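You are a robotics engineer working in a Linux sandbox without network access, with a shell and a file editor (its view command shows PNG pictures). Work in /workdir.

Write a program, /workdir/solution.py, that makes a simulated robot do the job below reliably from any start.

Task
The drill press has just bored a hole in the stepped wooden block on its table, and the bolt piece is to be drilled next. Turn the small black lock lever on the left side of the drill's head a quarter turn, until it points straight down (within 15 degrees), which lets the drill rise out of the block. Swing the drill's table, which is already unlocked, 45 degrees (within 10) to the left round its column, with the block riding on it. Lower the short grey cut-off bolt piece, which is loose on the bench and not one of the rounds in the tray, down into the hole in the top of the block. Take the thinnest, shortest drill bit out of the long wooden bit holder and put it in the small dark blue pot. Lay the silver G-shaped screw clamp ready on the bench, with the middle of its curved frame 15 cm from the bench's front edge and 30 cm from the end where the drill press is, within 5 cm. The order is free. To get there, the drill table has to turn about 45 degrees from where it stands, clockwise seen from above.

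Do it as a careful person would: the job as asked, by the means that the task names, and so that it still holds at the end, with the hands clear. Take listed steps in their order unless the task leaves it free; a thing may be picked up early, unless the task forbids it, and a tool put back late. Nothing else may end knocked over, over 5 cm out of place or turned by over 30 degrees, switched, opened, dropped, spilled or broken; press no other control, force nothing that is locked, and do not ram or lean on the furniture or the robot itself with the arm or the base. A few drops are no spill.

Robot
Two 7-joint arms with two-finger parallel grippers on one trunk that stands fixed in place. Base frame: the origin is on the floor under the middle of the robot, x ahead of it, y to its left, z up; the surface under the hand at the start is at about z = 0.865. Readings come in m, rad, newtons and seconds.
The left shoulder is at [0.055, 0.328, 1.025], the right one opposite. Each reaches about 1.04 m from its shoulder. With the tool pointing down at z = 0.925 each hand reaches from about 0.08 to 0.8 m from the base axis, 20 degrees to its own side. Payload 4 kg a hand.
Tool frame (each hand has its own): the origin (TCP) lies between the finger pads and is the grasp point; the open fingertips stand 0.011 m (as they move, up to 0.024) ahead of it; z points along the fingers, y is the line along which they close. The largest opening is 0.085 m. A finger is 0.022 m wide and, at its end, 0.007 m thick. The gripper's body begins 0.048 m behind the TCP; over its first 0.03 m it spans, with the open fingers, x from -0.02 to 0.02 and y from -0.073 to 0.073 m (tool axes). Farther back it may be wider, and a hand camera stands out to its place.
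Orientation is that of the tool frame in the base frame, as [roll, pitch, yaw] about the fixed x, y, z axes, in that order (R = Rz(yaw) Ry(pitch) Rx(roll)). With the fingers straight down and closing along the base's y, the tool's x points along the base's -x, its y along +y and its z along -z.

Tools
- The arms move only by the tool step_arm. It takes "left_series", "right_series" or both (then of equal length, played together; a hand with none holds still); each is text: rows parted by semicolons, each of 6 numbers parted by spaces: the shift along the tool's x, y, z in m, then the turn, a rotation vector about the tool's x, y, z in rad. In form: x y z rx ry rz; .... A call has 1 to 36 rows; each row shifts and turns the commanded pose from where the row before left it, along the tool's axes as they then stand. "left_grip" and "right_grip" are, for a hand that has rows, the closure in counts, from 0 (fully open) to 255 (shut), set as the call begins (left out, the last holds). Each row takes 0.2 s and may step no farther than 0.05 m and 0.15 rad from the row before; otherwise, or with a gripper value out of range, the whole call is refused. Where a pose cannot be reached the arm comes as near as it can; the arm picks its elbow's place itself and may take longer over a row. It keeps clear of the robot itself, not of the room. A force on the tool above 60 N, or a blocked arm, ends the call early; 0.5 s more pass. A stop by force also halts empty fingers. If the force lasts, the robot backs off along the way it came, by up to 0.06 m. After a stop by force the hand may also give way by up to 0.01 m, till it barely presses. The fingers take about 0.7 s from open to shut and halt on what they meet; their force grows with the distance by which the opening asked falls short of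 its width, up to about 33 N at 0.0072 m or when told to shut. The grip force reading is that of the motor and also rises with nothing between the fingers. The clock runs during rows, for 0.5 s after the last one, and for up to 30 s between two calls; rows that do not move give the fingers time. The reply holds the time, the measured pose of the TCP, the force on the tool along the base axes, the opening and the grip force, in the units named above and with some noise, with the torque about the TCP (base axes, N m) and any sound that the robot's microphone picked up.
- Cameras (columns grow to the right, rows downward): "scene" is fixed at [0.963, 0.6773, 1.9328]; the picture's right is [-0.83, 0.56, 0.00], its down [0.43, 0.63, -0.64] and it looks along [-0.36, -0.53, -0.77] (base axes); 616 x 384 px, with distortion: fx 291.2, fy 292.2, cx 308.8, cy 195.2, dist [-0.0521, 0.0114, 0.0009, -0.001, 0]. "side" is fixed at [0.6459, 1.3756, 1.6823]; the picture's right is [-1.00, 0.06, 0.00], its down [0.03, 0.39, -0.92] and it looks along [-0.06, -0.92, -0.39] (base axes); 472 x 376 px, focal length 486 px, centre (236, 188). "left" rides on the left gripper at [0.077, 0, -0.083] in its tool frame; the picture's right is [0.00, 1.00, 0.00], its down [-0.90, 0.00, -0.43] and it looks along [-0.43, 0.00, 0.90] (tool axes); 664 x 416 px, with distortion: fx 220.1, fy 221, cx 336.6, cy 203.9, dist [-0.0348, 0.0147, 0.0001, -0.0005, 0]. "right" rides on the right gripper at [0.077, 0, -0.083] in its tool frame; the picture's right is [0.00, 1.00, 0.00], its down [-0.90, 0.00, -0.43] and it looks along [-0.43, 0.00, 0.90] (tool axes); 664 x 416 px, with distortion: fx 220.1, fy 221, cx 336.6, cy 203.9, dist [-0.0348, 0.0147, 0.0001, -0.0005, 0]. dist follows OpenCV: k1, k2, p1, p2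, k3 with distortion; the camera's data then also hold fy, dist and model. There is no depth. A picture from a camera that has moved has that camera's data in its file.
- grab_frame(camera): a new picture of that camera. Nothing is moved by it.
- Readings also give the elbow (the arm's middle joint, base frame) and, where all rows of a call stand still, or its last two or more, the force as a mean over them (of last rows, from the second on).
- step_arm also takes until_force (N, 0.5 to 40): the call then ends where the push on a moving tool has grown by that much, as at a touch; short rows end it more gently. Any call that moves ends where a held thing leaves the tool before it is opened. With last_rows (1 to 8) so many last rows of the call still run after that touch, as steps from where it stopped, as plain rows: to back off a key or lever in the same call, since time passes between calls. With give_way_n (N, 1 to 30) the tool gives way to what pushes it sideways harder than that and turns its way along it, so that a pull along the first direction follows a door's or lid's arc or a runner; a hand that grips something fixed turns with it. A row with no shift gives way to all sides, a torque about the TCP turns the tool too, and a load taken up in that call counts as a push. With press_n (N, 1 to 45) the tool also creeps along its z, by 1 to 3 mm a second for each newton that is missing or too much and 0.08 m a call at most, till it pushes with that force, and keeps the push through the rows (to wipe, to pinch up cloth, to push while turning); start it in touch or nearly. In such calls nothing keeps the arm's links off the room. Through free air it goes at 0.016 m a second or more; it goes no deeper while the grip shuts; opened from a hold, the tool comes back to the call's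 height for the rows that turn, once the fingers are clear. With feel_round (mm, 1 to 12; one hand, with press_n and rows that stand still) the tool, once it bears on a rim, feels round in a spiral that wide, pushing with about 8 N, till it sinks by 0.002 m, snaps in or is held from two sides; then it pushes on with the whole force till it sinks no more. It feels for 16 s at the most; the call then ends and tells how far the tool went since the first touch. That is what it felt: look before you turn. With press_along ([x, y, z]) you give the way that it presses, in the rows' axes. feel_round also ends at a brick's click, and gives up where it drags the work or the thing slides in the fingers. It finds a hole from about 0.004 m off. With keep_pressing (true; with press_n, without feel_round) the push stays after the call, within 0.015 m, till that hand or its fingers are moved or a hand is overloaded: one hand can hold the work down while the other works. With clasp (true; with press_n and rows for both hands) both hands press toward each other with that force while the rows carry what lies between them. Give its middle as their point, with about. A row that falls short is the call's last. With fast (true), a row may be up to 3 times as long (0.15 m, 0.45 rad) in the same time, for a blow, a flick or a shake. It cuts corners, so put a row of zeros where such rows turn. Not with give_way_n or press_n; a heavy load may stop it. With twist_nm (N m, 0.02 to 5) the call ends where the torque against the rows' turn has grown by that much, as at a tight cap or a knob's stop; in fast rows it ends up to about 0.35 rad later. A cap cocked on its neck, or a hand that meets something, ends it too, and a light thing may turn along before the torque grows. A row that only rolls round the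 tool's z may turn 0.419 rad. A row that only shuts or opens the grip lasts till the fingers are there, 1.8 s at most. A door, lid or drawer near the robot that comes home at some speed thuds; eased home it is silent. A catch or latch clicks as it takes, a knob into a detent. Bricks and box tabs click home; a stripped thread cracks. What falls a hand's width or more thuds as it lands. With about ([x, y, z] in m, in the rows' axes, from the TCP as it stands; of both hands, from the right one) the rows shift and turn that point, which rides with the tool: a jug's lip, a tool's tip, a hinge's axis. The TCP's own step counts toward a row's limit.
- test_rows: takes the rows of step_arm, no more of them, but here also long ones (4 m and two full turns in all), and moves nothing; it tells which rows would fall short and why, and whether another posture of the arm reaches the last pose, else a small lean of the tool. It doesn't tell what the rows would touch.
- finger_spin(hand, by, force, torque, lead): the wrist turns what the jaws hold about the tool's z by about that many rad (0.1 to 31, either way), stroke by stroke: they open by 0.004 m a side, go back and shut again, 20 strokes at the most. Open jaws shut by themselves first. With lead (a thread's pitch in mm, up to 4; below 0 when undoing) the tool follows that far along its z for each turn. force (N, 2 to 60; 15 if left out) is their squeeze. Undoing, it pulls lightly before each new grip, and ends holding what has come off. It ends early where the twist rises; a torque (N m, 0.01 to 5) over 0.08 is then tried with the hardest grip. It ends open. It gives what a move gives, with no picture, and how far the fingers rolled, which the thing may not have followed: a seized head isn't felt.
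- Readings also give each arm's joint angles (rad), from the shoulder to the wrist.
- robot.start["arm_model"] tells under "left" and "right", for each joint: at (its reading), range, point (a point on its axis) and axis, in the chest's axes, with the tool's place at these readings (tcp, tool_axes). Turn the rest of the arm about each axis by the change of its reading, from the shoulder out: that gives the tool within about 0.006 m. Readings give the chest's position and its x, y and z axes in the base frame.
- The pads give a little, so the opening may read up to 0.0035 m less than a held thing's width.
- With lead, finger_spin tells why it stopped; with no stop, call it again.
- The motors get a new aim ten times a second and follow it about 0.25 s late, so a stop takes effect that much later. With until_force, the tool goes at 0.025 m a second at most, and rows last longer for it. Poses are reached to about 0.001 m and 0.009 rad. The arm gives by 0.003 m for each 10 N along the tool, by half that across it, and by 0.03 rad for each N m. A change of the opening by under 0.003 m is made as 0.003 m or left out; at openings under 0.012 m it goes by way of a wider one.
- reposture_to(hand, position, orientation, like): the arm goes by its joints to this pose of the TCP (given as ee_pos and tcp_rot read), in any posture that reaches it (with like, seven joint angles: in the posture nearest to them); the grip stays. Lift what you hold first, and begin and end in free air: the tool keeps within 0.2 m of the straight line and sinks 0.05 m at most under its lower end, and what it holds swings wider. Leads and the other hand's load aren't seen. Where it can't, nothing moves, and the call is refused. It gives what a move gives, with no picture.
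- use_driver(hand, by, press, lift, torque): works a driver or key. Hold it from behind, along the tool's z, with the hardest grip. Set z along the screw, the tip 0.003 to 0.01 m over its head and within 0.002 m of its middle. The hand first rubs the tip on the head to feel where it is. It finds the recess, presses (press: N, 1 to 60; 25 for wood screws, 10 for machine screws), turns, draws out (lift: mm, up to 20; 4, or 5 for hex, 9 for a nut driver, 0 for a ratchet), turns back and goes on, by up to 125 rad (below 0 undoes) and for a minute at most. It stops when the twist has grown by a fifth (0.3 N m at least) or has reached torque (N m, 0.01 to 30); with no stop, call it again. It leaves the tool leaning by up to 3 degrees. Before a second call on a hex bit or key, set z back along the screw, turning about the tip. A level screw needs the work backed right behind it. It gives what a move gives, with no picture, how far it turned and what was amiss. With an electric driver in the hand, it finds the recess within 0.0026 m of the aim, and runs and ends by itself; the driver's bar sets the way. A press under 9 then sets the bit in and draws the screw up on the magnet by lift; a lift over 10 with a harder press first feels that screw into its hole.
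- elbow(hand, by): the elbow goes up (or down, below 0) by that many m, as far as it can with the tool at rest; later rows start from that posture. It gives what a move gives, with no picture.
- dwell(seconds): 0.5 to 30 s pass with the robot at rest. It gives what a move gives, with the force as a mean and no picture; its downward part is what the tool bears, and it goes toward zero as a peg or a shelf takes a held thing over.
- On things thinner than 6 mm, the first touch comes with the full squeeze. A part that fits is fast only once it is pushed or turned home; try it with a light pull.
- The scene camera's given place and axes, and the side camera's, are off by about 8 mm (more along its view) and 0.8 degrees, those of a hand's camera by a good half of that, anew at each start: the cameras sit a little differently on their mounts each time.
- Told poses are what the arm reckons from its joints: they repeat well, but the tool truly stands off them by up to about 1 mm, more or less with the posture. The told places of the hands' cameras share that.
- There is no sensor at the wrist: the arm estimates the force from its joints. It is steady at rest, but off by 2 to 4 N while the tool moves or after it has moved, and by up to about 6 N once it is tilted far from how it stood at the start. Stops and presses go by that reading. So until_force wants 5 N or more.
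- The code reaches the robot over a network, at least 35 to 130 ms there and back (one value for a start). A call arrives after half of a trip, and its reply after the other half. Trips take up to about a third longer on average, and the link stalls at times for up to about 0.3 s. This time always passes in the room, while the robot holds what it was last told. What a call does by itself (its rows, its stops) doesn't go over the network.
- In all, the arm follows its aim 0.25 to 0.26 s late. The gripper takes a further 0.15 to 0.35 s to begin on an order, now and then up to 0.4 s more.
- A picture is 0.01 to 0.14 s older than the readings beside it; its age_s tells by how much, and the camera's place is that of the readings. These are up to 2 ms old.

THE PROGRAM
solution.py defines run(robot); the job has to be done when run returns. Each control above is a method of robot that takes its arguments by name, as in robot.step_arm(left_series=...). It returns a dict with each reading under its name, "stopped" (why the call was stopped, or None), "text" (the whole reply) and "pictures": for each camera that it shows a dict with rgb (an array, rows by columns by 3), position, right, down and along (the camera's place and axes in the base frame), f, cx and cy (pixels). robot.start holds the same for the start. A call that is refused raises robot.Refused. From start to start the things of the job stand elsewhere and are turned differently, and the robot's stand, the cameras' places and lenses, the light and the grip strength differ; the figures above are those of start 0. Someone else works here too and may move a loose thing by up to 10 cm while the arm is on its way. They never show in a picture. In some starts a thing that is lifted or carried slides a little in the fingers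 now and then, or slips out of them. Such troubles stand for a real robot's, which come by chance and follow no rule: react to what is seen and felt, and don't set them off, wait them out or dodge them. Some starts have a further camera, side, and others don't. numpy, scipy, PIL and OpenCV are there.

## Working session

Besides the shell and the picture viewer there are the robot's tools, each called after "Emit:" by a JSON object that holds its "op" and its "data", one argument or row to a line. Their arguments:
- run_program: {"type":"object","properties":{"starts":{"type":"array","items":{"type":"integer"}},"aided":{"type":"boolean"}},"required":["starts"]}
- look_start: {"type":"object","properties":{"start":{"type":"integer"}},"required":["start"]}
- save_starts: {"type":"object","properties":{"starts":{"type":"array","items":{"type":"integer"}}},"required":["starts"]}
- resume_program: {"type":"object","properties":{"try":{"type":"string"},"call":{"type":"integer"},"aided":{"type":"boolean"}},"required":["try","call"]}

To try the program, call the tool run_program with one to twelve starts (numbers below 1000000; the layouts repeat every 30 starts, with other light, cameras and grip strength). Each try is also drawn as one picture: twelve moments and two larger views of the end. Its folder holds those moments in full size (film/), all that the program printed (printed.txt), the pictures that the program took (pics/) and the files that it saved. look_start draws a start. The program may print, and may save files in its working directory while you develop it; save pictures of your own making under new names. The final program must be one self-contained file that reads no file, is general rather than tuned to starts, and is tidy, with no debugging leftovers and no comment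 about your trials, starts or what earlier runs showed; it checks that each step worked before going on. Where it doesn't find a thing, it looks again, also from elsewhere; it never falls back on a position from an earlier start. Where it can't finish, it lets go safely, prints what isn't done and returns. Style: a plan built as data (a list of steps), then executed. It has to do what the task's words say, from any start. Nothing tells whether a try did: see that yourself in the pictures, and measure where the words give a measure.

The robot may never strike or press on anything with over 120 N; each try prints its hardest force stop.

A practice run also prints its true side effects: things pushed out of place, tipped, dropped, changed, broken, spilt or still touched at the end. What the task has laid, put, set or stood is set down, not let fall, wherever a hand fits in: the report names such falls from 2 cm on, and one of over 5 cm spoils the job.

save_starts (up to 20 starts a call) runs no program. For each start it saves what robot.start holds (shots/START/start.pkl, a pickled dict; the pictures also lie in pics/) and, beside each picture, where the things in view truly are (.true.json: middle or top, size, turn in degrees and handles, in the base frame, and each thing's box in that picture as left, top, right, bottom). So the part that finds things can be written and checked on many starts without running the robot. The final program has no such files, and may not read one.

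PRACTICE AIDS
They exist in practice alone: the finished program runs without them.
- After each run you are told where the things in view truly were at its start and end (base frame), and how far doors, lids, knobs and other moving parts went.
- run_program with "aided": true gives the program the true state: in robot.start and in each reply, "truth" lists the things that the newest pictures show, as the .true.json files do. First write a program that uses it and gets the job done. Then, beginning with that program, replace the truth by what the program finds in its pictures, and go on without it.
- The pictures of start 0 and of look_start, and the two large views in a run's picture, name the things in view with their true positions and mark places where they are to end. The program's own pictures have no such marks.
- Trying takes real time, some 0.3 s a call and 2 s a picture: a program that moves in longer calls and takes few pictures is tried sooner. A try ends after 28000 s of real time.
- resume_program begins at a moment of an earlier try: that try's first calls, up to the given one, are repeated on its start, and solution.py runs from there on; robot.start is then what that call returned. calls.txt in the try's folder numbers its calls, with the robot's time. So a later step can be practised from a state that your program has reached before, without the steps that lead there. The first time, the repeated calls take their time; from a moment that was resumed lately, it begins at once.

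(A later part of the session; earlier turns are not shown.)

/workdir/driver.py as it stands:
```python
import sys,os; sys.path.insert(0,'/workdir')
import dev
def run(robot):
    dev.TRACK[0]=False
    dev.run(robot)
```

```bash
cd /workdir && cp old/final_064.py solution.py; for d in runs/072_*; do echo $d; grep -E "=====|TROUBLE|CRASH|MOVED|sightings bolt|note bolt|likeness|recheck FAIL|best_hold" $d/log.txt | cut -c1-190; done
```

```text
runs/072_start214
[0 0s] ===== find the bench
[4 2s] ===== find the things
[41 63s]   sightings bolt n=9 0.08@[ 0.495 -0.112  0.865] -0.27@[1.05  0.09  0.865] -0.29@[0.201 0.251 0.865] cpu8.0
[41 63s]   note bolt [ 0.4947 -0.1122  0.865 ] 0.0   cpu0.0
[41 63s] ===== turn the lock lever down
[72 159s] ===== have the bolt within reach
[82 179s]   sightings bolt n=2 0.14@[ 0.495 -0.113  0.865] -0.75@[ 0.469 -0.091  0.865] cpu0.3
[82 179s]   note bolt [ 0.4946 -0.1131  0.865 ] 0.0  err [-0.4  0.9] true [ 0.495 -0.114  0.878] yaw -68.0 tilt 0 cpu0.0
[82 179s]   best_hold bolt None cpu1.6
[90 193s]   best_hold clamp ('right', 90, 0.0) cpu0.4
[96 205s]   likeness 0.71 cpu0.0
[99 212s]   likeness 0.64 cpu0.0
[120 250s] ===== have the bolt within reach
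[120 250s]   best_hold bolt ('right', 50, 0) cpu1.7
[120 250s] ===== swing the table
[126 279s]   MOVED block [ 0.652 -0.461  1.009] -> [ 0.672 -0.379  1.009] tilt None yaw -128.0
[127 281s]   MOVED block [ 0.672 -0.379  1.009] -> [ 0.682 -0.366  1.009] tilt None yaw -135.0
[138 296s] ===== lower the bolt into the hole
[138 296s]   best_hold bolt ('right', 50, 0) cpu2.0
[144 313s]   likeness 1.00 cpu0.0
[144 313s]   note bolt [ 0.4947 -0.1137  0.865 ] 0.0  err [-0.3  0.3] true [ 0.495 -0.114  0.878] yaw -68.0 tilt 0 cpu0.0
[147 321s]   likeness 1.00 cpu0.0
[147 321s]   note bolt [ 0.4951 -0.1145  0.865 ] 0.0  err [ 0.1 -0.5] true [ 0.495 -0.114  0.878] yaw -68.0 tilt 0 cpu0.0
[156 342s]   MOVED block [ 0.682 -0.366  1.009] -> [ 0.679 -0.362  1.009] tilt None yaw -136.0
[160 360s]   note bolt [ 0.6804 -0.3628  1.009 ] -45.7  err [-0.6  0.2] true [ 0.681 -0.363  1.039] yaw -101.0 tilt 1 cpu0.0
[161 361s]   MOVED bolt [ 0.681 -0.363  1.039] -> [ 0.681 -0.364  1.023] tilt 0 yaw -109.0
[171 371s] ===== put the bit in the pot
[190 400s]   best_hold bit ('left', 42, 0) cpu2.1
[210 448s]   MOVED bit [ 0.97  -0.074  0.908] -> [ 0.968 -0.061  0.897] tilt 155 yaw 68.0
[223 472s] ===== get the hands clear
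runs/072_start234
[0 0s] ===== find the bench
[4 2s] ===== find the things
[41 68s]   sightings bolt n=9 0.19@[ 0.297 -0.004  0.865] -0.08@[1.044 0.295 0.865] -0.26@[0.97  0.784 0.865] cpu7.9
[41 68s]   note bolt [ 0.2965 -0.0043  0.865 ] 0.0   cpu0.0
[41 68s] ===== turn the lock lever down
[71 159s] ===== have the bolt within reach
[81 180s]   sightings bolt n=2 0.22@[ 0.296 -0.006  0.865] -0.75@[0.273 0.01  0.865] cpu0.3
[81 180s]   note bolt [ 0.2958 -0.0064  0.865 ] 0.0  err [ 0.8 -0.4] true [ 0.295 -0.006  0.878] yaw -34.0 tilt 0 cpu0.0
[81 180s]   best_hold bolt ('right', 50, 0) cpu1.7
[81 180s] ===== swing the table
[87 207s]   MOVED block [ 0.652 -0.261  1.009] -> [ 0.674 -0.177  1.009] tilt None yaw -129.0
[88 208s]   MOVED block [ 0.674 -0.177  1.009] -> [ 0.684 -0.164  1.009] tilt None yaw -136.0
[101 233s] ===== lower the bolt into the hole
[101 233s]   best_hold bolt ('left', 50, 0) cpu0.8
[106 244s]   likeness 1.00 cpu0.0
[106 244s]   note bolt [ 0.2956 -0.0059  0.865 ] 0.0  err [0.6 0.1] true [ 0.295 -0.006  0.878] yaw -34.0 tilt 0 cpu0.0
[109 250s]   likeness 1.00 cpu0.0
[109 250s]   note bolt [ 0.2959 -0.0052  0.865 ] 0.0  err [0.9 0.8] true [ 0.295 -0.006  0.878] yaw -34.0 tilt 0 cpu0.0
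[122 292s]   MOVED block [ 0.681 -0.157  1.009] -> [ 0.685 -0.164  1.009] tilt None yaw -140.0
[122 292s]   note bolt [ 0.6854 -0.1634  1.009 ] -45.8  err [0.4 0.6] true [ 0.685 -0.164  1.04 ] yaw 2.0 tilt 1 cpu0.0
[123 293s]   MOVED bolt [ 0.685 -0.164  1.04 ] -> [ 0.688 -0.164  1.023] tilt 0 yaw 5.0
[133 305s] ===== put the bit in the pot
[149 329s]   best_hold bit ('left', 42, 0) cpu1.8
[167 367s]   MOVED bit [0.824 0.095 0.91 ] -> [0.823 0.095 0.9  ] tilt 180 yaw -8.0
[177 379s] ===== lay the clamp ready
[188 395s]   best_hold clamp ('left', 90, 0.0) cpu0.6
[193 402s]   likeness 0.77 cpu0.0
[196 407s]   likeness 0.72 cpu0.0
[218 449s] ===== get the hands clear
```

```bash
cd /workdir && python3 - <<'EOF'
import json
o=["find","turn","have","swing","lower"]
json.dump([{"bolt":[["drill",-0.24,0.125,0.003,-67],["drill",-0.29,0.05,0.05],["drill",-0.31,0.10,0.05]],"only":o},
           {"bolt":[["drill",-0.2,-0.01,0.06],["drill",-0.27,0.0,0.05],["drill",-0.27,0.11,0.05]],"only":o},
           {"bolt":[["drill",-0.26,0.10,0.12],["drill",-0.3,-0.02,0.05],["drill",-0.25,0.07,0.12]],"only":o}],open('drops.json','w'))
EOF
cp driver.py solution.py
```

```text
(no output)
```

Emit:
{"op": "run_program", "data": {
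  "starts": [234,231,224],
  "aided": true
}}

```text
start 234: the program ran to its end; ended at 1195 s after 441 calls; force stops 0; side effects: none; picture: runs/073_start234/film.png
truly, at the start (base frame, m): quill lock lever middle [0.61, -0.203, 1.272], turned to 90.0 degrees (shut 0.0, open 90.0); drill table middle [0.676, -0.247, 0.978], turned to 0.0 degrees (shut 0.0, open 60.0); cut-off bolt piece middle [0.295, -0.006, 0.878], turned -34.0 degrees; holding block bore top [0.652, -0.261, 1.009], turned -90.0 degrees; 3 mm drill bit middle [0.91, 0.486, 0.903], turned 30.0 degrees; dip pot middle [0.822, 0.094, 0.89], turned -25.0 degrees; rusty screw clamp middle [0.569, 0.093, 0.877], turned -80.0 degrees; workbench top [0.65, 0.59, 0.865], turned -90.0 degrees; stop button middle [0.592, -0.285, 1.289], slid to -0.0 (shut 0.0, open 0.004); start button middle [0.589, -0.247, 1.289], slid to -0.0 (shut 0.0, open 0.004); chuck sleeve middle [0.652, -0.261, 1.155], turned to 0.0 degrees (shut -290.0, open 700.0); 9.5 mm drill bit middle [0.652, -0.261, 1.089], turned -90.0 degrees; speed dial middle [0.582, -0.267, 1.319], turned to -0.0 degrees (shut 0.0, open 220.0); chuck collar middle [0.652, -0.261, 1.179], turned to -0.0 degrees (shut 0.0, open 360.0); vice screw middle [0.57, 0.419, 0.908], turned to -0.0 degrees (shut -4200.0, open 3540.0); quill middle [0.652, -0.261, 1.256], slid to -0.0 (shut -0.036, open 0.014)
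truly, at the end (base frame, m): quill lock lever middle [0.635, -0.201, 1.247], turned to -0.0 degrees (shut 0.0, open 90.0); drill table middle [0.709, -0.173, 0.978], turned to 45.1 degrees (shut 0.0, open 60.0); cut-off bolt piece middle [0.685, -0.166, 1.023], turned -126.0 degrees; holding block bore top [0.685, -0.167, 1.009], turned -136.0 degrees; dip pot middle [0.822, 0.094, 0.89], turned -25.0 degrees; rusty screw clamp middle [0.569, 0.093, 0.877], turned -80.0 degrees; workbench top [0.65, 0.59, 0.865], turned -90.0 degrees; split holding block middle [0.689, -0.163, 1.01], turned -136.0 degrees; 9.5 mm drill bit middle [0.652, -0.261, 1.125], turned -90.0 degrees; chuck sleeve middle [0.652, -0.261, 1.191], turned to 0.0 degrees (shut -290.0, open 700.0); chuck collar middle [0.652, -0.261, 1.215], turned to -0.0 degrees (shut 0.0, open 360.0); table collar middle [0.781, -0.25, 0.96], slid to -0.013 (shut 0.0, open 0.13); aluminium round middle [0.683, -0.027, 0.874], turned 12.0 degrees; aluminium round middle [0.729, -0.034, 0.874], turned 100.0 degrees; clamp screw middle [0.551, -0.018, 0.878], turned to 0.0 degrees (shut -6120.0, open 10440.0); brass round middle [0.736, -0.001, 0.874], turned -8.0 degrees
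truly, parts that move: quill lock lever turns from 0 (shut) to 90 (open) degrees: 90 at the start, -0 to 90 on the way, -0 at the end; drill table turns from 0 (shut) to 60 (open) degrees: 0 at the start, 0 to 45.1 on the way, 45.1 at the end; stop button slides from 0 (shut) to 4 (open) mm: -0 at the start, -0 to -0 on the way, -0 at the end; start button slides from 0 (shut) to 4 (open) mm: -0 at the start, -0 to -0 on the way, -0 at the end; chuck sleeve turns from -290 (shut) to 700 (open) degrees: 0 at the start, 0 to 0 on the way, 0 at the end; speed dial turns from 0 (shut) to 220 (open) degrees: -0 at the start, -0 to -0 on the way, -0 at the end; chuck collar turns from 0 (shut) to 360 (open) degrees: -0 at the start, -0 to -0 on the way, -0 at the end; vice screw turns from -4200 (shut) to 3540 (open) degrees: -0 at the start, -0 to -0 on the way, -0 at the end
lower the bolt into the hole: the bolt slipped out of the fingers
have the bolt within reach: the bolt did not come between the fingers
have the bolt within reach: the bolt is no longer where it was seen
have the bolt within reach: the bolt did not come between the fingers
have the bolt within reach: the bolt did not come between the fingers
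have the bolt within reach: the bolt is no longer where it was seen
have the bolt within reach: the bolt did not come between the fingers
have the bolt within reach: the bolt slipped out of the fingers
lower the bolt into the hole: the right arm finds no clear way
lower the bolt into the hole: neither hand gets to a place to look from
have the bolt within reach: neither hand gets to a place to look from
have the bolt within reach: neither hand gets to a place to look from
have the bolt within reach: neither hand gets to a place to look from
have the bolt within reach: neither hand gets to a place to look from
have the bolt within reach: neither hand gets to a place to look from
have the bolt within reach: neither hand gets to a place to look from
have the bolt within reach: neither hand gets to a place to look from
have the bolt within reach: neither hand gets to a place to look from
have the bolt within reach: neither hand gets to a place to look from
lower the bolt into the hole: neither hand gets to a place to look from
lower the bolt into the hole: neither arm finds a clear way to the bolt
undone []

start 231: the program ran to its end; ended at 689 s after 326 calls; force stops 0; side effects: none; picture: runs/073_start231/film.png
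truly, at the start (base frame, m): quill lock lever middle [0.61, -0.303, 1.272], turned to 90.0 degrees (shut 0.0, open 90.0); drill table middle [0.676, -0.347, 0.978], turned to 0.0 degrees (shut 0.0, open 60.0); cut-off bolt piece middle [0.35, -0.109, 0.878], turned 112.0 degrees; holding block bore top [0.652, -0.361, 1.009], turned -90.0 degrees; 3 mm drill bit middle [0.91, 0.386, 0.903], turned 30.0 degrees; dip pot middle [0.828, -0.129, 0.89], turned 62.0 degrees; rusty screw clamp middle [0.552, 0.095, 0.877], turned -90.0 degrees; workbench top [0.65, 0.49, 0.865], turned -90.0 degrees; start button middle [0.589, -0.347, 1.289], slid to -0.0 (shut 0.0, open 0.004); chuck sleeve middle [0.652, -0.361, 1.155], turned to 0.0 degrees (shut -290.0, open 700.0); 9.5 mm drill bit middle [0.652, -0.361, 1.089], turned -90.0 degrees; chuck collar middle [0.652, -0.361, 1.179], turned to -0.0 degrees (shut 0.0, open 360.0); speed dial middle [0.582, -0.367, 1.319], turned to -0.0 degrees (shut 0.0, open 220.0); vice screw middle [0.57, 0.319, 0.908], turned to -0.0 degrees (shut -4200.0, open 3540.0); split holding block middle [0.652, -0.355, 1.01], turned -90.0 degrees; quill middle [0.652, -0.361, 1.256], slid to -0.0 (shut -0.036, open 0.014)
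truly, at the end (base frame, m): quill lock lever middle [0.635, -0.301, 1.247], turned to -0.0 degrees (shut 0.0, open 90.0); drill table middle [0.708, -0.274, 0.978], turned to 44.9 degrees (shut 0.0, open 60.0); cut-off bolt piece middle [0.683, -0.269, 1.023], turned 30.0 degrees; holding block bore top [0.683, -0.269, 1.009], turned -134.0 degrees; dip pot middle [0.828, -0.129, 0.89], turned 62.0 degrees; rusty screw clamp middle [0.552, 0.095, 0.877], turned -90.0 degrees; workbench top [0.65, 0.49, 0.865], turned -90.0 degrees; split holding block middle [0.688, -0.266, 1.01], turned -134.0 degrees; 9.5 mm drill bit middle [0.652, -0.361, 1.125], turned -90.0 degrees; chuck sleeve middle [0.652, -0.361, 1.191], turned to 0.0 degrees (shut -290.0, open 700.0); chuck collar middle [0.652, -0.361, 1.215], turned to -0.0 degrees (shut 0.0, open 360.0); table collar middle [0.781, -0.35, 0.96], slid to -0.013 (shut 0.0, open 0.13); aluminium round middle [0.683, -0.127, 0.874], turned 12.0 degrees; aluminium round middle [0.729, -0.134, 0.874], turned 100.0 degrees; brass round middle [0.736, -0.101, 0.874], turned -8.0 degrees; start button middle [0.589, -0.347, 1.289], slid to -0.0 (shut 0.0, open 0.004)
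truly, parts that move: quill lock lever turns from 0 (shut) to 90 (open) degrees: 90 at the start, -0 to 90 on the way, -0 at the end; drill table turns from 0 (shut) to 60 (open) degrees: 0 at the start, 0 to 44.9 on the way, 44.9 at the end; start button slides from 0 (shut) to 4 (open) mm: -0 at the start, -0 to -0 on the way, -0 at the end; chuck sleeve turns from -290 (shut) to 700 (open) degrees: 0 at the start, 0 to 0 on the way, 0 at the end; chuck collar turns from 0 (shut) to 360 (open) degrees: -0 at the start, -0 to -0 on the way, -0 at the end; speed dial turns from 0 (shut) to 220 (open) degrees: -0 at the start, -0 to -0 on the way, -0 at the end; vice screw turns from -4200 (shut) to 3540 (open) degrees: -0 at the start, -0 to -0 on the way, -0 at the end; quill slides from -36 (shut) to 14 (open) mm: -0 at the start, -36 to -0 on the way, -36 at the end
lower the bolt into the hole: the bolt slipped out of the fingers
have the bolt within reach: the bolt did not come between the fingers
have the bolt within reach: the bolt slipped out of the fingers
lower the bolt into the hole: the right arm finds no clear way
lower the bolt into the hole: the bolt slipped out of the fingers
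undone []

start 224: the program ran to its end; ended at 1504 s after 657 calls; force stops 0; side effects: none; picture: runs/073_start224/film.png
truly, at the start (base frame, m): quill lock lever middle [0.61, -0.303, 1.272], turned to 90.0 degrees (shut 0.0, open 90.0); drill table middle [0.676, -0.347, 0.978], turned to 0.0 degrees (shut 0.0, open 60.0); cut-off bolt piece middle [0.348, -0.095, 0.878], turned -74.0 degrees; holding block bore top [0.652, -0.361, 1.009], turned -90.0 degrees; 3 mm drill bit middle [0.91, 0.386, 0.903], turned 30.0 degrees; dip pot middle [0.814, 0.14, 0.89], turned 25.0 degrees; rusty screw clamp middle [0.544, 0.097, 0.877], turned -86.0 degrees; workbench top [0.65, 0.49, 0.865], turned -90.0 degrees; start button middle [0.589, -0.347, 1.289], slid to -0.0 (shut 0.0, open 0.004); chuck sleeve middle [0.652, -0.361, 1.155], turned to 0.0 degrees (shut -290.0, open 700.0); 9.5 mm drill bit middle [0.652, -0.361, 1.089], turned -90.0 degrees; chuck collar middle [0.652, -0.361, 1.179], turned to -0.0 degrees (shut 0.0, open 360.0); speed dial middle [0.582, -0.367, 1.319], turned to -0.0 degrees (shut 0.0, open 220.0); vice screw middle [0.57, 0.319, 0.908], turned to -0.0 degrees (shut -4200.0, open 3540.0); split holding block middle [0.652, -0.355, 1.01], turned -90.0 degrees; quill middle [0.652, -0.361, 1.256], slid to -0.0 (shut -0.036, open 0.014)
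truly, at the end (base frame, m): quill lock lever middle [0.635, -0.301, 1.247], turned to -0.0 degrees (shut 0.0, open 90.0); drill table middle [0.709, -0.273, 0.978], turned to 45.2 degrees (shut 0.0, open 60.0); cut-off bolt piece middle [0.688, -0.262, 1.023], turned -79.0 degrees; holding block bore top [0.688, -0.262, 1.009], turned -135.0 degrees; dip pot middle [0.814, 0.14, 0.89], turned 25.0 degrees; rusty screw clamp middle [0.544, 0.097, 0.877], turned -86.0 degrees; workbench top [0.65, 0.49, 0.865], turned -90.0 degrees; split holding block middle [0.692, -0.259, 1.01], turned -135.0 degrees; 9.5 mm drill bit middle [0.652, -0.361, 1.125], turned -90.0 degrees; chuck sleeve middle [0.652, -0.361, 1.191], turned to 0.0 degrees (shut -290.0, open 700.0); chuck collar middle [0.652, -0.361, 1.215], turned to -0.0 degrees (shut 0.0, open 360.0); table collar middle [0.781, -0.35, 0.96], slid to -0.013 (shut 0.0, open 0.13); aluminium round middle [0.683, -0.127, 0.874], turned 12.0 degrees; aluminium round middle [0.729, -0.134, 0.874], turned 100.0 degrees; brass round middle [0.736, -0.101, 0.874], turned -8.0 degrees; start button middle [0.589, -0.347, 1.289], slid to -0.0 (shut 0.0, open 0.004)
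truly, parts that move: quill lock lever turns from 0 (shut) to 90 (open) degrees: 90 at the start, -0 to 90 on the way, -0 at the end; drill table turns from 0 (shut) to 60 (open) degrees: 0 at the start, 0 to 45.2 on the way, 45.2 at the end; start button slides from 0 (shut) to 4 (open) mm: -0 at the start, -0 to -0 on the way, -0 at the end; chuck sleeve turns from -290 (shut) to 700 (open) degrees: 0 at the start, 0 to 0 on the way, 0 at the end; chuck collar turns from 0 (shut) to 360 (open) degrees: -0 at the start, -0 to -0 on the way, -0 at the end; speed dial turns from 0 (shut) to 220 (open) degrees: -0 at the start, -0 to -0 on the way, -0 at the end; vice screw turns from -4200 (shut) to 3540 (open) degrees: -0 at the start, -0 to -0 on the way, -0 at the end; quill slides from -36 (shut) to 14 (open) mm: -0 at the start, -36 to -0 on the way, -36 at the end
lower the bolt into the hole: the bolt slipped out of the fingers
lower the bolt into the hole: the bolt did not come between the fingers
/workdir/p1_arm.py:347: UserWarning: Gimbal lock detected. Setting third angle to zero since it is not possible to uniquely determine all angles.
  if stops and all(self.swing(stop) for stop in stops):
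lower the bolt into the hole: the bolt slipped out of the fingers
lower the bolt into the hole: the bolt slipped out of the fingers
lower the bolt into the hole: the bolt slipped out of the fingers
have the bolt within reach: the bolt did not come between the fingers
have the bolt within reach: the bolt did not come between the fingers
have the bolt within reach: the bolt did not come between the fingers
have the bolt within reach: the bolt did not come between the fingers
have the bolt within reach: the bolt did not come between the fingers
lower the bolt into the hole: the bolt did not come between the fingers
lower the bolt into the hole: the bolt did not come between the fingers
undone []
```

```bash
cd /workdir && cp old/final_064.py solution.py; cat > lg.sh <<'EOF'
#!/bin/sh
for d in runs/$1*; do echo $d; sed -n '/DROPPING\|slipped/,$p' $d/log.txt | grep -E "=====|TROUBLE|CRASH|DROPPING|MOVED (bolt|bit)|sightings b|note b[oi].*err|likeness|recheck FAIL|best_hold" | sed -E 's/ cpu[0-9.]+//; s/\[ /[/g; s/ +/ /g; s/^\[([0-9]+) [0-9]+s\]/\1/; s/note (b[a-z]+) \[[^]]*\]/note/; s/sightings b[a-z]+/S/; s/ 0\.865\]/]/g' | cut -c1-130; done
EOF
chmod +x lg.sh; ./lg.sh 073
```

```text
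runs/073_start224
112 DROPPING bolt drill [0.5221 -0.248 0.985 ] []
116 TROUBLE the bolt slipped out of the fingers
116 note 0.0 FALLEN err [ 1.2 -18.4] true [0.521 -0.23 0.87 ] yaw 1.0 tilt 90
118 ===== have the bolt within reach
127 S n=2 -0.67@[0.715 -0.281 0.896] -0.74@[0.697 -0.262 1.033]F -0.76@[0.592 -0.263 0.896]
138 S n=2 -0.15@[0.521 -0.231]F -0.50@[0.515 -0.233] -0.69@[0.5 -0.262]F
138 S n=2 -0.15@[0.521 -0.231]F -0.28@[0.674 -0.364 0.896]F -0.30@[0.681 -0.18 0.987]F
149 S n=2 -0.11@[0.52 -0.229]F -0.45@[0.515 -0.235] -0.75@[0.544 -0.256]
149 S n=2 -0.12@[0.521 -0.229]F -0.13@[0.674 -0.309 0.896]F -0.32@[0.68 -0.371 0.896]F
172 S n=4 -0.19@[0.521 -0.23]F -0.57@[0.514 -0.234] -1.07@[0.535 -0.219]
172 S n=4 -0.19@[0.521 -0.23]F -0.29@[0.68 -0.37 0.896]F -0.37@[0.673 -0.31 0.896]F
172 note 92.0 FALLEN err [0.1 0.1] true [0.521 -0.23 0.87 ] yaw 1.0 tilt 90
172 best_hold bolt ('right', 7, 0.5)
172 ===== lower the bolt into the hole
172 best_hold bolt ('right', 7, 0.5)
180 likeness 0.90
180 note 92.7 FALLEN err [0.3 1.5] true [0.521 -0.23 0.87 ] yaw 1.0 tilt 90
183 likeness 0.59
183 recheck FAILED
184 TROUBLE the bolt did not come between the fingers
184 ===== have the bolt within reach
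197 S n=2 -0.51@[0.571 -0.275 0.896] -0.67@[0.717 -0.281 0.896] -0.74@[0.659 -0.413 0.896]
208 S n=2 -0.11@[0.521 -0.23]F -0.53@[0.515 -0.231]
208 S n=2 -0.11@[0.521 -0.23]F -0.18@[0.827 -0.356 0.896]F -0.30@[0.674 -0.365 0.896]F
219 S n=2 -0.16@[0.52 -0.23]F -0.43@[0.516 -0.232] -0.71@[0.506 -0.217]
219 S n=2 -0.14@[0.673 -0.309 0.896]F -0.16@[0.52 -0.23]F -0.23@[0.551 -0.415 0.896]
242 S n=4 -0.19@[0.521 -0.23]F -0.54@[0.515 -0.232] -1.07@[0.535 -0.218]
242 S n=4 -0.19@[0.521 -0.23]F -0.29@[0.68 -0.37 0.896]F -0.38@[0.673 -0.309 0.896]F
242 note 90.6 FALLEN err [0.1 0.1] true [0.521 -0.23 0.87 ] yaw 1.0 tilt 90
242 best_hold bolt ('right', 0, 0)
242 ===== lower the bolt into the hole
242 best_hold bolt ('right', 0, 0)
247 likeness 0.94
247 note 92.3 FALLEN err [0.9 0. ] true [0.521 -0.23 0.87 ] yaw 1.0 tilt 90
250 likeness 0.73
250 note 85.9 FALLEN err [1.1 -0.5] true [0.521 -0.23 0.87 ] yaw 1.0 tilt 90
253 DROPPING bolt drill [0.4814 -0.3678 0.915 ] []
266 TROUBLE the bolt slipped out of the fingers
266 note 85.9 FALLEN err [0.1 -2.1] true [0.481 -0.366 0.878] yaw -63.0 tilt 180
268 ===== have the bolt within reach
278 S n=2 -0.68@[0.631 -0.422 0.896] -0.68@[0.66 -0.414 0.896] -0.69@[0.568 -0.274 0.896]
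289 S n=2 0.06@[0.481 -0.364] -0.30@[0.487 -0.365]F
289 note 0.0 err [-0.4 2.2] true [0.481 -0.366 0.878] yaw -63.0 tilt 180
289 best_hold bolt ('right', 50, 0)
289 ===== lower the bolt into the hole
289 best_hold bolt ('right', 50, 0)
294 likeness 0.99
294 note 0.0 err [0.4 -0.2] true [0.481 -0.366 0.878] yaw -63.0 tilt 180
297 likeness 1.00
297 note 0.0 err [1.1 -0.7] true [0.481 -0.366 0.878] yaw -63.0 tilt 180
299 DROPPING bolt drill [0.5319 -0.2781 0.985 ] []
303 TROUBLE the bolt slipped out of the fingers
303 note 0.0 FALLEN err [26.8 25.3] true [0.505 -0.304 0.87 ] yaw -47.0 tilt 90
305 ===== have the bolt within reach
315 S n=2 -0.59@[0.567 -0.273 0.896] -0.63@[0.791 -0.302 0.896] -0.68@[0.621 -0.288 0.896]F
327 S n=2 0.24@[0.506 -0.303]F -0.17@[0.503 -0.302] -0.20@[0.746 -0.282 0.896]F
327 note 47.4 FALLEN err [0.9 0.7] true [0.505 -0.304 0.87 ] yaw -47.0 tilt 90
327 best_hold bolt ('right', 7, 0.5)
327 ===== lower the bolt into the hole
327 best_hold bolt ('right', 7, 0.5)
335 likeness 0.94
335 note 46.5 FALLEN err [-0.6 -0.9] true [0.505 -0.304 0.87 ] yaw -47.0 tilt 90
338 likeness 0.72
338 note 45.1 FALLEN err [0.6 0.4] true [0.505 -0.304 0.87 ] yaw -47.0 tilt 90
342 TROUBLE the bolt slipped out of the fingers
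342 note 45.1 FALLEN err [-2.8 -13. ] true [0.523 -0.262 0.87 ] yaw 168.0 tilt 90
344 ===== have the bolt within reach
357 S n=2 -0.48@[0.669 -0.428 0.896] -0.62@[0.57 -0.271 0.896] -0.67@[0.703 -0.421 0.896]
368 S n=2 0.05@[0.524 -0.264]F -0.43@[0.516 -0.264] -0.70@[0.518 -0.296]F
368 S n=2 0.05@[0.524 -0.264]F -0.43@[0.516 -0.264] -0.55@[0.669 -0.163]F
368 note 73.9 FALLEN err [0.6 -2.2] true [0.523 -0.262 0.87 ] yaw 168.0 tilt 90
368 best_hold bolt None
368 best_hold bolt ('right', -44, 1)
368 best_hold bolt ('right', -44, 1)
373 likeness 0.96
373 note 72.5 FALLEN err [0.6 -0.7] true [0.523 -0.262 0.87 ] yaw 168.0 tilt 90
375 TROUBLE the bolt did not come between the fingers
375 ===== have the bolt within reach
388 S n=2 -0.53@[0.667 -0.426 0.896] -0.66@[0.741 -0.314 0.896] -0.84@[0.663 -0.249]F
399 S n=2 0.05@[0.524 -0.264]F -0.48@[0.517 -0.262] -1.21@[0.544 -0.277]
399 note 73.9 FALLEN err [0.6 -2.1] true [0.523 -0.262 0.87 ] yaw 168.0 tilt 90
399 best_hold bolt None
399 best_hold bolt ('right', -44, 1)
399 best_hold bolt ('right', -44, 1)
406 likeness 0.94
406 note 76.1 FALLEN err [1. -0.2] true [0.523 -0.262 0.87 ] yaw 168.0 tilt 90
408 TROUBLE the bolt did not come between the fingers
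408 ===== have the bolt within reach
421 S n=2 -0.68@[0.78 -0.292 0.896] -0.68@[0.724 -0.287 0.896] -0.72@[0.733 -0.298 0.896]F
432 S n=2 0.05@[0.524 -0.264]F -0.46@[0.517 -0.263] -1.45@[0.556 -0.273]
432 note 76.2 FALLEN err [0.8 -1.8] true [0.523 -0.262 0.87 ] yaw 168.0 tilt 90
432 best_hold bolt None
432 best_hold bolt ('left', -44, 1)
432 best_hold bolt ('left', -44, 1)
439 likeness 0.94
439 note 75.8 FALLEN err [0.2 -1.5] true [0.523 -0.262 0.87 ] yaw 168.0 tilt 90
441 TROUBLE the bolt did not come between the fingers
441 ===== have the bolt within reach
450 S n=2 -0.54@[0.631 -0.433 0.896]F -0.61@[0.624 -0.41 0.896] -0.71@[0.74 -0.29 0.896]F
460 S n=2 0.03@[0.524 -0.263]F -0.43@[0.516 -0.266] -1.22@[0.546 -0.276]
460 S n=2 0.03@[0.524 -0.263]F -0.33@[0.374 -0.388]F -0.43@[0.516 -0.266]
460 note 75.9 FALLEN err [0.8 -1.5] true [0.523 -0.262 0.87 ] yaw 168.0 tilt 90
460 best_hold bolt None
460 best_hold bolt ('left', -44, 1)
460 best_hold bolt ('left', -44, 1)
467 likeness 0.95
467 note 75.9 FALLEN err [-0.1 -1.3] true [0.523 -0.262 0.87 ] yaw 168.0 tilt 90
469 TROUBLE the bolt did not come between the fingers
469 ===== have the bolt within reach
478 S n=2 -0.51@[0.618 -0.293 0.896] -0.58@[0.659 -0.423 0.896] -0.60@[0.571 -0.28 0.896]F
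488 S n=2 0.05@[0.524 -0.264]F -0.45@[0.516 -0.266] -1.20@[0.546 -0.275]
488 S n=2 0.05@[0.524 -0.264]F -0.32@[0.374 -0.387]F -0.39@[0.381 -0.389]
488 note 73.6 FALLEN err [0.6 -1.9] true [0.523 -0.262 0.87 ] yaw 168.0 tilt 90
488 best_hold bolt None
488 best_hold bolt ('left', -44, 1)
488 best_hold bolt ('left', -44, 1)
497 likeness 0.94
497 note 75.6 FALLEN err [0.4 -1.4] true [0.523 -0.262 0.87 ] yaw 168.0 tilt 90
499 TROUBLE the bolt did not come between the fingers
499 ===== have the bolt within reach
508 S n=2 -0.61@[0.567 -0.27 0.896] -0.68@[0.589 -0.413 0.896] -0.68@[0.603 -0.433 0.896]F
518 S n=2 0.06@[0.524 -0.263]F -0.33@[0.519 -0.264] -1.30@[0.558 -0.268]
518 note 74.1 FALLEN err [0.9 -1.3] true [0.523 -0.262 0.87 ] yaw 168.0 tilt 90
518 best_hold bolt None
518 best_hold bolt ('right', -44, 1)
518 best_hold bolt ('right', -44, 1)
525 likeness 0.94
525 note 76.5 FALLEN err [1. -0.1] true [0.523 -0.262 0.87 ] yaw 168.0 tilt 90
528 likeness 0.66
528 note 80.0 FALLEN err [0.7 0.5] true [0.523 -0.262 0.87 ] yaw 168.0 tilt 90
530 MOVED bolt [0.523 -0.262 0.87 ] -> [0.526 -0.266 0.87 ] tilt 90 yaw -153.0
536 note 74.1 FALLEN err [-0.3 6.1] true [0.497 -0.189 0.87 ] yaw -177.0 tilt 91
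538 ===== have the bolt within reach
548 S n=2 -0.67@[0.618 -0.294 0.896] -0.69@[0.659 -0.411 0.896] -0.70@[0.79 -0.303 0.896]
559 S n=2 0.17@[0.497 -0.188]F -0.29@[0.49 -0.189] -0.75@[0.509 -0.162]
559 note 95.4 FALLEN err [-0.1 0.7] true [0.497 -0.189 0.87 ] yaw -175.0 tilt 90
559 best_hold bolt ('right', 7, 0.5)
559 ===== lower the bolt into the hole
559 best_hold bolt ('right', 7, 0.5)
564 likeness 0.99
564 note 95.2 FALLEN err [0.2 0.5] true [0.497 -0.189 0.87 ] yaw -175.0 tilt 90
567 likeness 0.58
567 recheck FAILED
568 TROUBLE the bolt did not come between the fingers
568 ===== have the bolt within reach
578 S n=2 -0.53@[0.57 -0.271 0.896] -0.54@[0.619 -0.293 0.896] -0.75@[0.715 -0.286 0.896]
589 S n=2 0.20@[0.497 -0.189]F -0.26@[0.493 -0.19] -0.75@[0.52 -0.178]
589 note 96.5 FALLEN err [-0. 0.5] true [0.497 -0.189 0.87 ] yaw -175.0 tilt 90
589 best_hold bolt ('right', 7, 0.5)
589 ===== lower the bolt into the hole
589 best_hold bolt ('right', 7, 0.5)
595 likeness 0.99
595 note 94.5 FALLEN err [-0.1 1.3] true [0.497 -0.189 0.87 ] yaw -175.0 tilt 90
598 likeness 0.63
598 recheck FAILED
599 TROUBLE the bolt did not come between the fingers
599 ===== have the bolt within reach
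609 S n=2 -0.55@[0.619 -0.292 0.896] -0.55@[0.565 -0.269 0.896] -0.60@[0.668 -0.424 0.896]
620 S n=2 0.22@[0.497 -0.188]F -0.29@[0.491 -0.192] -0.75@[0.518 -0.196]
620 note 97.6 FALLEN err [0.2 0.8] true [0.497 -0.189 0.87 ] yaw -175.0 tilt 90
620 best_hold bolt ('right', 7, 0.5)
620 ===== lower the bolt into the hole
620 best_hold bolt ('right', 7, 0.5)
628 likeness 0.97
628 note 94.5 FALLEN err [1.1 -0.2] true [0.497 -0.189 0.87 ] yaw -175.0 tilt 90
631 likeness 0.78
631 note 95.0 FALLEN err [0.8 0. ] true [0.497 -0.189 0.87 ] yaw -175.0 tilt 90
646 note -45.1 err [-0.9 0.5] true [0.684 -0.267 1.04 ] yaw -80.0 tilt 0
647 MOVED bolt [0.684 -0.267 1.04 ] -> [0.688 -0.262 1.023] tilt 0 yaw -79.0
runs/073_start231
109 DROPPING bolt drill [0.5423 -0.2245 0.868 ] [-67]
116 TROUBLE the bolt slipped out of the fingers
116 note 0.0 FALLEN err [-44.4 -7.3] true [0.557 -0.231 0.87 ] yaw 54.0 tilt 90
118 ===== have the bolt within reach
128 S n=2 -0.50@[0.601 -0.229 0.987] -0.73@[0.716 -0.308 0.896] -0.78@[0.634 -0.428 0.896]
137 S n=2 -0.72@[0.488 -0.259]F -0.73@[0.532 -0.238]F -0.77@[0.526 -0.242]
137 S n=2 -0.01@[0.555 -0.231]F -0.20@[0.681 -0.371 0.896]F -0.28@[0.822 -0.364 0.896]F
146 S n=2 0.01@[0.556 -0.232]F -0.36@[0.551 -0.234] -0.78@[0.579 -0.225]
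146 S n=2 0.01@[0.556 -0.232]F -0.24@[0.682 -0.371 0.896]F -0.39@[0.722 -0.219]F
146 note 126.0 FALLEN err [-0.6 -0.5] true [0.557 -0.231 0.87 ] yaw 54.0 tilt 90
146 best_hold bolt None
146 best_hold bolt ('left', -30, 0.5)
146 best_hold bolt ('left', -30, 0.5)
153 likeness 0.91
153 note 143.3 FALLEN err [-0.6 -1. ] true [0.557 -0.231 0.87 ] yaw 54.0 tilt 90
154 MOVED bolt [0.557 -0.231 0.87 ] -> [0.603 -0.202 0.87 ] tilt 90 yaw 158.0
156 likeness 0.30
156 recheck FAILED
157 TROUBLE the bolt did not come between the fingers
157 ===== have the bolt within reach
167 S n=2 -0.77@[0.648 -0.408 0.896] -0.77@[0.629 -0.213 0.987] -0.79@[0.74 -0.313 0.896]
176 S n=2 -0.63@[0.535 -0.244]F -0.64@[0.531 -0.241] -0.74@[0.535 -0.222]
176 S n=2 0.22@[0.604 -0.203]F -0.30@[0.682 -0.372 0.896]F -0.34@[0.663 -0.347 0.987]F
184 S n=2 0.21@[0.604 -0.203]F -0.40@[0.686 -0.326 0.987]F -0.40@[0.596 -0.204]
184 note 69.0 FALLEN err [0.8 -0.5] true [0.603 -0.202 0.87 ] yaw 158.0 tilt 90
184 best_hold bolt None
184 best_hold bolt ('left', -44, 1)
184 best_hold bolt ('left', -44, 1)
190 likeness 0.99
190 note 66.6 FALLEN err [1.2 -0.9] true [0.603 -0.202 0.87 ] yaw 158.0 tilt 90
193 likeness 0.85
193 note 68.1 FALLEN err [0.9 -1.2] true [0.603 -0.202 0.87 ] yaw 158.0 tilt 90
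196 DROPPING bolt drill [0.492 -0.2993 0.915 ] []
200 TROUBLE the bolt slipped out of the fingers
200 note 68.1 FALLEN err [-3.6 16.8] true [0.495 -0.317 0.87 ] yaw -168.0 tilt 90
202 ===== have the bolt within reach
213 S n=2 -0.63@[0.724 -0.281 0.896] -0.65@[0.73 -0.286 0.896]F -0.66@[0.656 -0.186 0.987]
222 S n=2 0.13@[0.496 -0.317]F -0.38@[0.49 -0.322] -0.70@[0.477 -0.286]F
222 note 98.6 FALLEN err [0.6 -0.2] true [0.495 -0.317 0.87 ] yaw -168.0 tilt 90
222 best_hold bolt ('right', 7, 0.5)
222 ===== lower the bolt into the hole
222 best_hold bolt ('right', 7, 0.5)
230 likeness 0.96
230 note 103.2 FALLEN err [0.7 1.9] true [0.495 -0.317 0.87 ] yaw -168.0 tilt 90
233 likeness 0.84
233 note 102.0 FALLEN err [0.9 0.1] true [0.495 -0.317 0.87 ] yaw -168.0 tilt 90
236 DROPPING bolt drill [0.4722 -0.2493 0.915 ] []
236 TROUBLE the right arm finds no clear way
240 note 102.0 FALLEN err [10.6 -1.3] true [0.486 -0.183 0.87 ] yaw 152.0 tilt 90
242 ===== have the bolt within reach
251 S n=2 -0.50@[0.64 -0.205 0.987] -0.53@[0.721 -0.292 0.896] -0.56@[0.635 -0.205 0.987]F
259 S n=2 0.20@[0.487 -0.184]F -0.23@[0.479 -0.19] -0.75@[0.511 -0.187]
259 note 61.5 FALLEN err [0.4 0.4] true [0.487 -0.184 0.87 ] yaw 152.0 tilt 90
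259 best_hold bolt ('right', 7, 0.5)
259 ===== lower the bolt into the hole
259 best_hold bolt ('right', 7, 0.5)
264 likeness 0.99
264 note 63.2 FALLEN err [0.2 1. ] true [0.487 -0.184 0.87 ] yaw 152.0 tilt 90
267 likeness 0.78
267 note 61.5 FALLEN err [0.1 -0. ] true [0.487 -0.184 0.87 ] yaw 152.0 tilt 90
271 TROUBLE the bolt slipped out of the fingers
271 note 61.5 FALLEN err [0.5 2.6] true [0.523 -0.209 0.87 ] yaw -50.0 tilt 90
273 ===== have the bolt within reach
282 S n=2 -0.41@[0.632 -0.209 0.987]F -0.45@[0.642 -0.204 0.987] -0.67@[0.73 -0.279 0.896]
290 S n=2 0.18@[0.523 -0.209]F -0.39@[0.512 -0.214] -0.75@[0.496 -0.182]
290 note 38.6 FALLEN err [0.4 0.4] true [0.523 -0.209 0.87 ] yaw -50.0 tilt 90
290 best_hold bolt ('right', 7, 0.5)
290 ===== lower the bolt into the hole
290 best_hold bolt ('right', 7, 0.5)
297 likeness 0.99
297 note 40.3 FALLEN err [-0.1 -1.3] true [0.523 -0.209 0.87 ] yaw -50.0 tilt 90
300 likeness 0.73
300 note 41.6 FALLEN err [0.8 -0.3] true [0.523 -0.209 0.87 ] yaw -50.0 tilt 90
315 note -44.6 err [-0.6 1.8] true [0.683 -0.269 1.039] yaw 25.0 tilt 180
316 MOVED bolt [0.683 -0.269 1.039] -> [0.683 -0.269 1.023] tilt 180 yaw 37.0
runs/073_start234
110 DROPPING bolt drill [0.5819 -0.2593 0.925 ] []
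114 TROUBLE the bolt slipped out of the fingers
114 note 0.0 FALLEN err [-0.1 0.9] true [0.581 -0.26 0.913] yaw 38.0 tilt 0
116 ===== have the bolt within reach
126 S n=2 -0.17@[0.579 -0.267 0.896]F -0.46@[0.586 -0.251 0.896] -0.62@[0.573 -0.172 0.896]
126 note 72.2 FALLEN err [-2.5 -7. ] true [0.581 -0.26 0.913] yaw 38.0 tilt 0
126 best_hold bolt None
126 best_hold bolt ('right', -44, 1)
126 best_hold bolt ('right', -44, 1)
137 likeness 0.68
137 note 47.7 FALLEN err [1.1 -1.5] true [0.581 -0.26 0.913] yaw 38.0 tilt 0
140 likeness 0.57
140 recheck FAILED
141 TROUBLE the bolt did not come between the fingers
141 ===== have the bolt within reach
151 S n=2 -0.15@[0.578 -0.27 0.896]F -0.55@[0.606 -0.132 0.987] -0.60@[0.585 -0.207 0.896]F
151 note 32.8 FALLEN err [-3.2 -9.7] true [0.581 -0.26 0.913] yaw 38.0 tilt 0
151 best_hold bolt None
151 best_hold bolt ('right', -44, 1)
151 best_hold bolt ('right', -44, 1)
158 likeness 0.62
158 recheck FAILED
158 TROUBLE the bolt is no longer where it was seen
158 ===== have the bolt within reach
168 S n=2 -0.14@[0.579 -0.267 0.896]F -0.51@[0.602 -0.138 0.987] -0.55@[0.571 -0.181 0.896]
168 note 69.4 FALLEN err [-1.8 -7.5] true [0.581 -0.26 0.913] yaw 38.0 tilt 0
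168 best_hold bolt None
168 best_hold bolt ('right', -44, 1)
168 best_hold bolt ('right', -44, 1)
175 likeness 0.67
175 note 47.8 FALLEN err [0.9 -1.6] true [0.581 -0.26 0.913] yaw 38.0 tilt 0
178 likeness 0.50
178 recheck FAILED
179 TROUBLE the bolt did not come between the fingers
179 ===== have the bolt within reach
189 S n=2 -0.18@[0.578 -0.269 0.896]F -0.37@[0.578 -0.233 0.896] -0.49@[0.606 -0.131 0.987]
189 note 55.4 FALLEN err [-3. -8.8] true [0.581 -0.26 0.913] yaw 38.0 tilt 0
189 best_hold bolt None
189 best_hold bolt ('right', -44, 1)
189 best_hold bolt ('right', -44, 1)
196 likeness 0.70
196 note 50.4 FALLEN err [1.2 -1.2] true [0.581 -0.26 0.913] yaw 38.0 tilt 0
199 likeness 0.62
199 recheck FAILED
200 TROUBLE the bolt did not come between the fingers
200 ===== have the bolt within reach
210 S n=2 -0.18@[0.579 -0.27 0.896]F -0.43@[0.575 -0.242 0.896]F -0.50@[0.605 -0.132 0.987]
210 note 36.8 FALLEN err [-2. -10.] true [0.581 -0.26 0.913] yaw 38.0 tilt 0
210 best_hold bolt None
210 best_hold bolt ('left', -44, 1)
210 best_hold bolt ('left', -44, 1)
219 likeness 0.63
219 recheck FAILED
219 TROUBLE the bolt is no longer where it was seen
219 ===== have the bolt within reach
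228 S n=2 -0.09@[0.579 -0.266 0.896]F -0.38@[0.586 -0.253 0.896] -0.65@[0.568 -0.171 0.896]
228 note 65.8 FALLEN err [-2.2 -5.9] true [0.581 -0.26 0.913] yaw 38.0 tilt 0
228 best_hold bolt None
228 best_hold bolt ('right', -44, 1)
228 best_hold bolt ('right', -44, 1)
234 likeness 0.67
234 note 46.7 FALLEN err [1.6 -1.6] true [0.581 -0.26 0.913] yaw 38.0 tilt 0
237 likeness 0.52
237 recheck FAILED
238 TROUBLE the bolt did not come between the fingers
238 ===== have the bolt within reach
248 S n=2 -0.15@[0.579 -0.266 0.896]F -0.44@[0.586 -0.252 0.896] -0.70@[0.704 -0.056 0.987]
248 note 72.5 FALLEN err [-2.1 -6.5] true [0.581 -0.26 0.913] yaw 38.0 tilt 0
248 best_hold bolt None
248 best_hold bolt ('right', -44, 1)
248 best_hold bolt ('right', -44, 1)
254 likeness 0.66
254 note 46.3 FALLEN err [0.7 -2.1] true [0.581 -0.26 0.913] yaw 38.0 tilt 0
257 likeness 0.70
257 note 21.3 FALLEN err [2.8 10. ] true [0.581 -0.26 0.913] yaw 38.0 tilt 0
260 DROPPING bolt drill [0.512 -0.2489 0.915 ] []
264 TROUBLE the bolt slipped out of the fingers
264 note 21.3 FALLEN err [17.6 -12.9] true [0.495 -0.235 0.87 ] yaw 79.0 tilt 90
266 ===== have the bolt within reach
276 S n=2 -0.42@[0.579 -0.233 0.896] -0.70@[0.737 -0.187 0.896]F -0.71@[0.571 -0.239 0.896]F
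287 S n=2 0.04@[0.498 -0.237]F -0.24@[0.5 -0.239] -0.87@[0.515 -0.213]
287 S n=2 0.04@[0.498 -0.237]F -0.26@[0.825 -0.318 0.896]F -0.28@[0.531 -0.324]F
287 note 165.2 FALLEN err [3.4 -1.5] true [0.495 -0.235 0.87 ] yaw 79.0 tilt 90
287 best_hold bolt ('right', 7, 0.5)
287 ===== lower the bolt into the hole
287 best_hold bolt ('right', 7, 0.5)
294 likeness 0.94
294 note 165.8 FALLEN err [1.1 -0.9] true [0.495 -0.235 0.87 ] yaw 79.0 tilt 90
297 likeness 0.88
297 note 175.9 FALLEN err [1.5 0.2] true [0.495 -0.235 0.87 ] yaw 79.0 tilt 90
300 DROPPING bolt drill [0.5126 -0.1389 0.915 ] []
300 TROUBLE the right arm finds no clear way
304 note 175.9 FALLEN err [-4.8 -9.8] true [0.442 -0.074 0.87 ] yaw -134.0 tilt 89
306 ===== have the bolt within reach
315 S n=2 0.21@[0.443 -0.075]F -0.21@[0.433 -0.074] -0.84@[0.416 -0.123]
315 note 138.4 FALLEN err [0.7 -1.3] true [0.442 -0.074 0.87 ] yaw -134.0 tilt 90
315 best_hold bolt ('right', 7, 0.5)
315 ===== lower the bolt into the hole
315 best_hold bolt ('right', 7, 0.5)
320 likeness 0.98
320 note 134.7 FALLEN err [1.1 0.1] true [0.442 -0.074 0.87 ] yaw -134.0 tilt 90
323 likeness 0.82
323 note 134.7 FALLEN err [-2.7 3.9] true [0.442 -0.074 0.87 ] yaw -134.0 tilt 90
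337 note -44.5 err [-0.7 -0.4] true [0.685 -0.166 1.039] yaw -124.0 tilt 1
338 MOVED bolt [0.685 -0.166 1.039] -> [0.685 -0.166 1.023] tilt 0 yaw -126.0
347 TROUBLE neither hand gets to a place to look from
347 ===== have the bolt within reach
355 TROUBLE neither hand gets to a place to look from
355 ===== have the bolt within reach
363 TROUBLE neither hand gets to a place to look from
363 ===== have the bolt within reach
371 TROUBLE neither hand gets to a place to look from
371 ===== have the bolt within reach
379 TROUBLE neither hand gets to a place to look from
379 ===== have the bolt within reach
387 TROUBLE neither hand gets to a place to look from
387 ===== have the bolt within reach
395 TROUBLE neither hand gets to a place to look from
395 ===== have the bolt within reach
403 TROUBLE neither hand gets to a place to look from
403 ===== have the bolt within reach
411 TROUBLE neither hand gets to a place to look from
411 ===== have the bolt within reach
419 TROUBLE neither hand gets to a place to look from
419 ===== lower the bolt into the hole
431 TROUBLE neither hand gets to a place to look from
431 ===== lower the bolt into the hole
441 best_hold bolt None
441 TROUBLE neither arm finds a clear way to the bolt
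```

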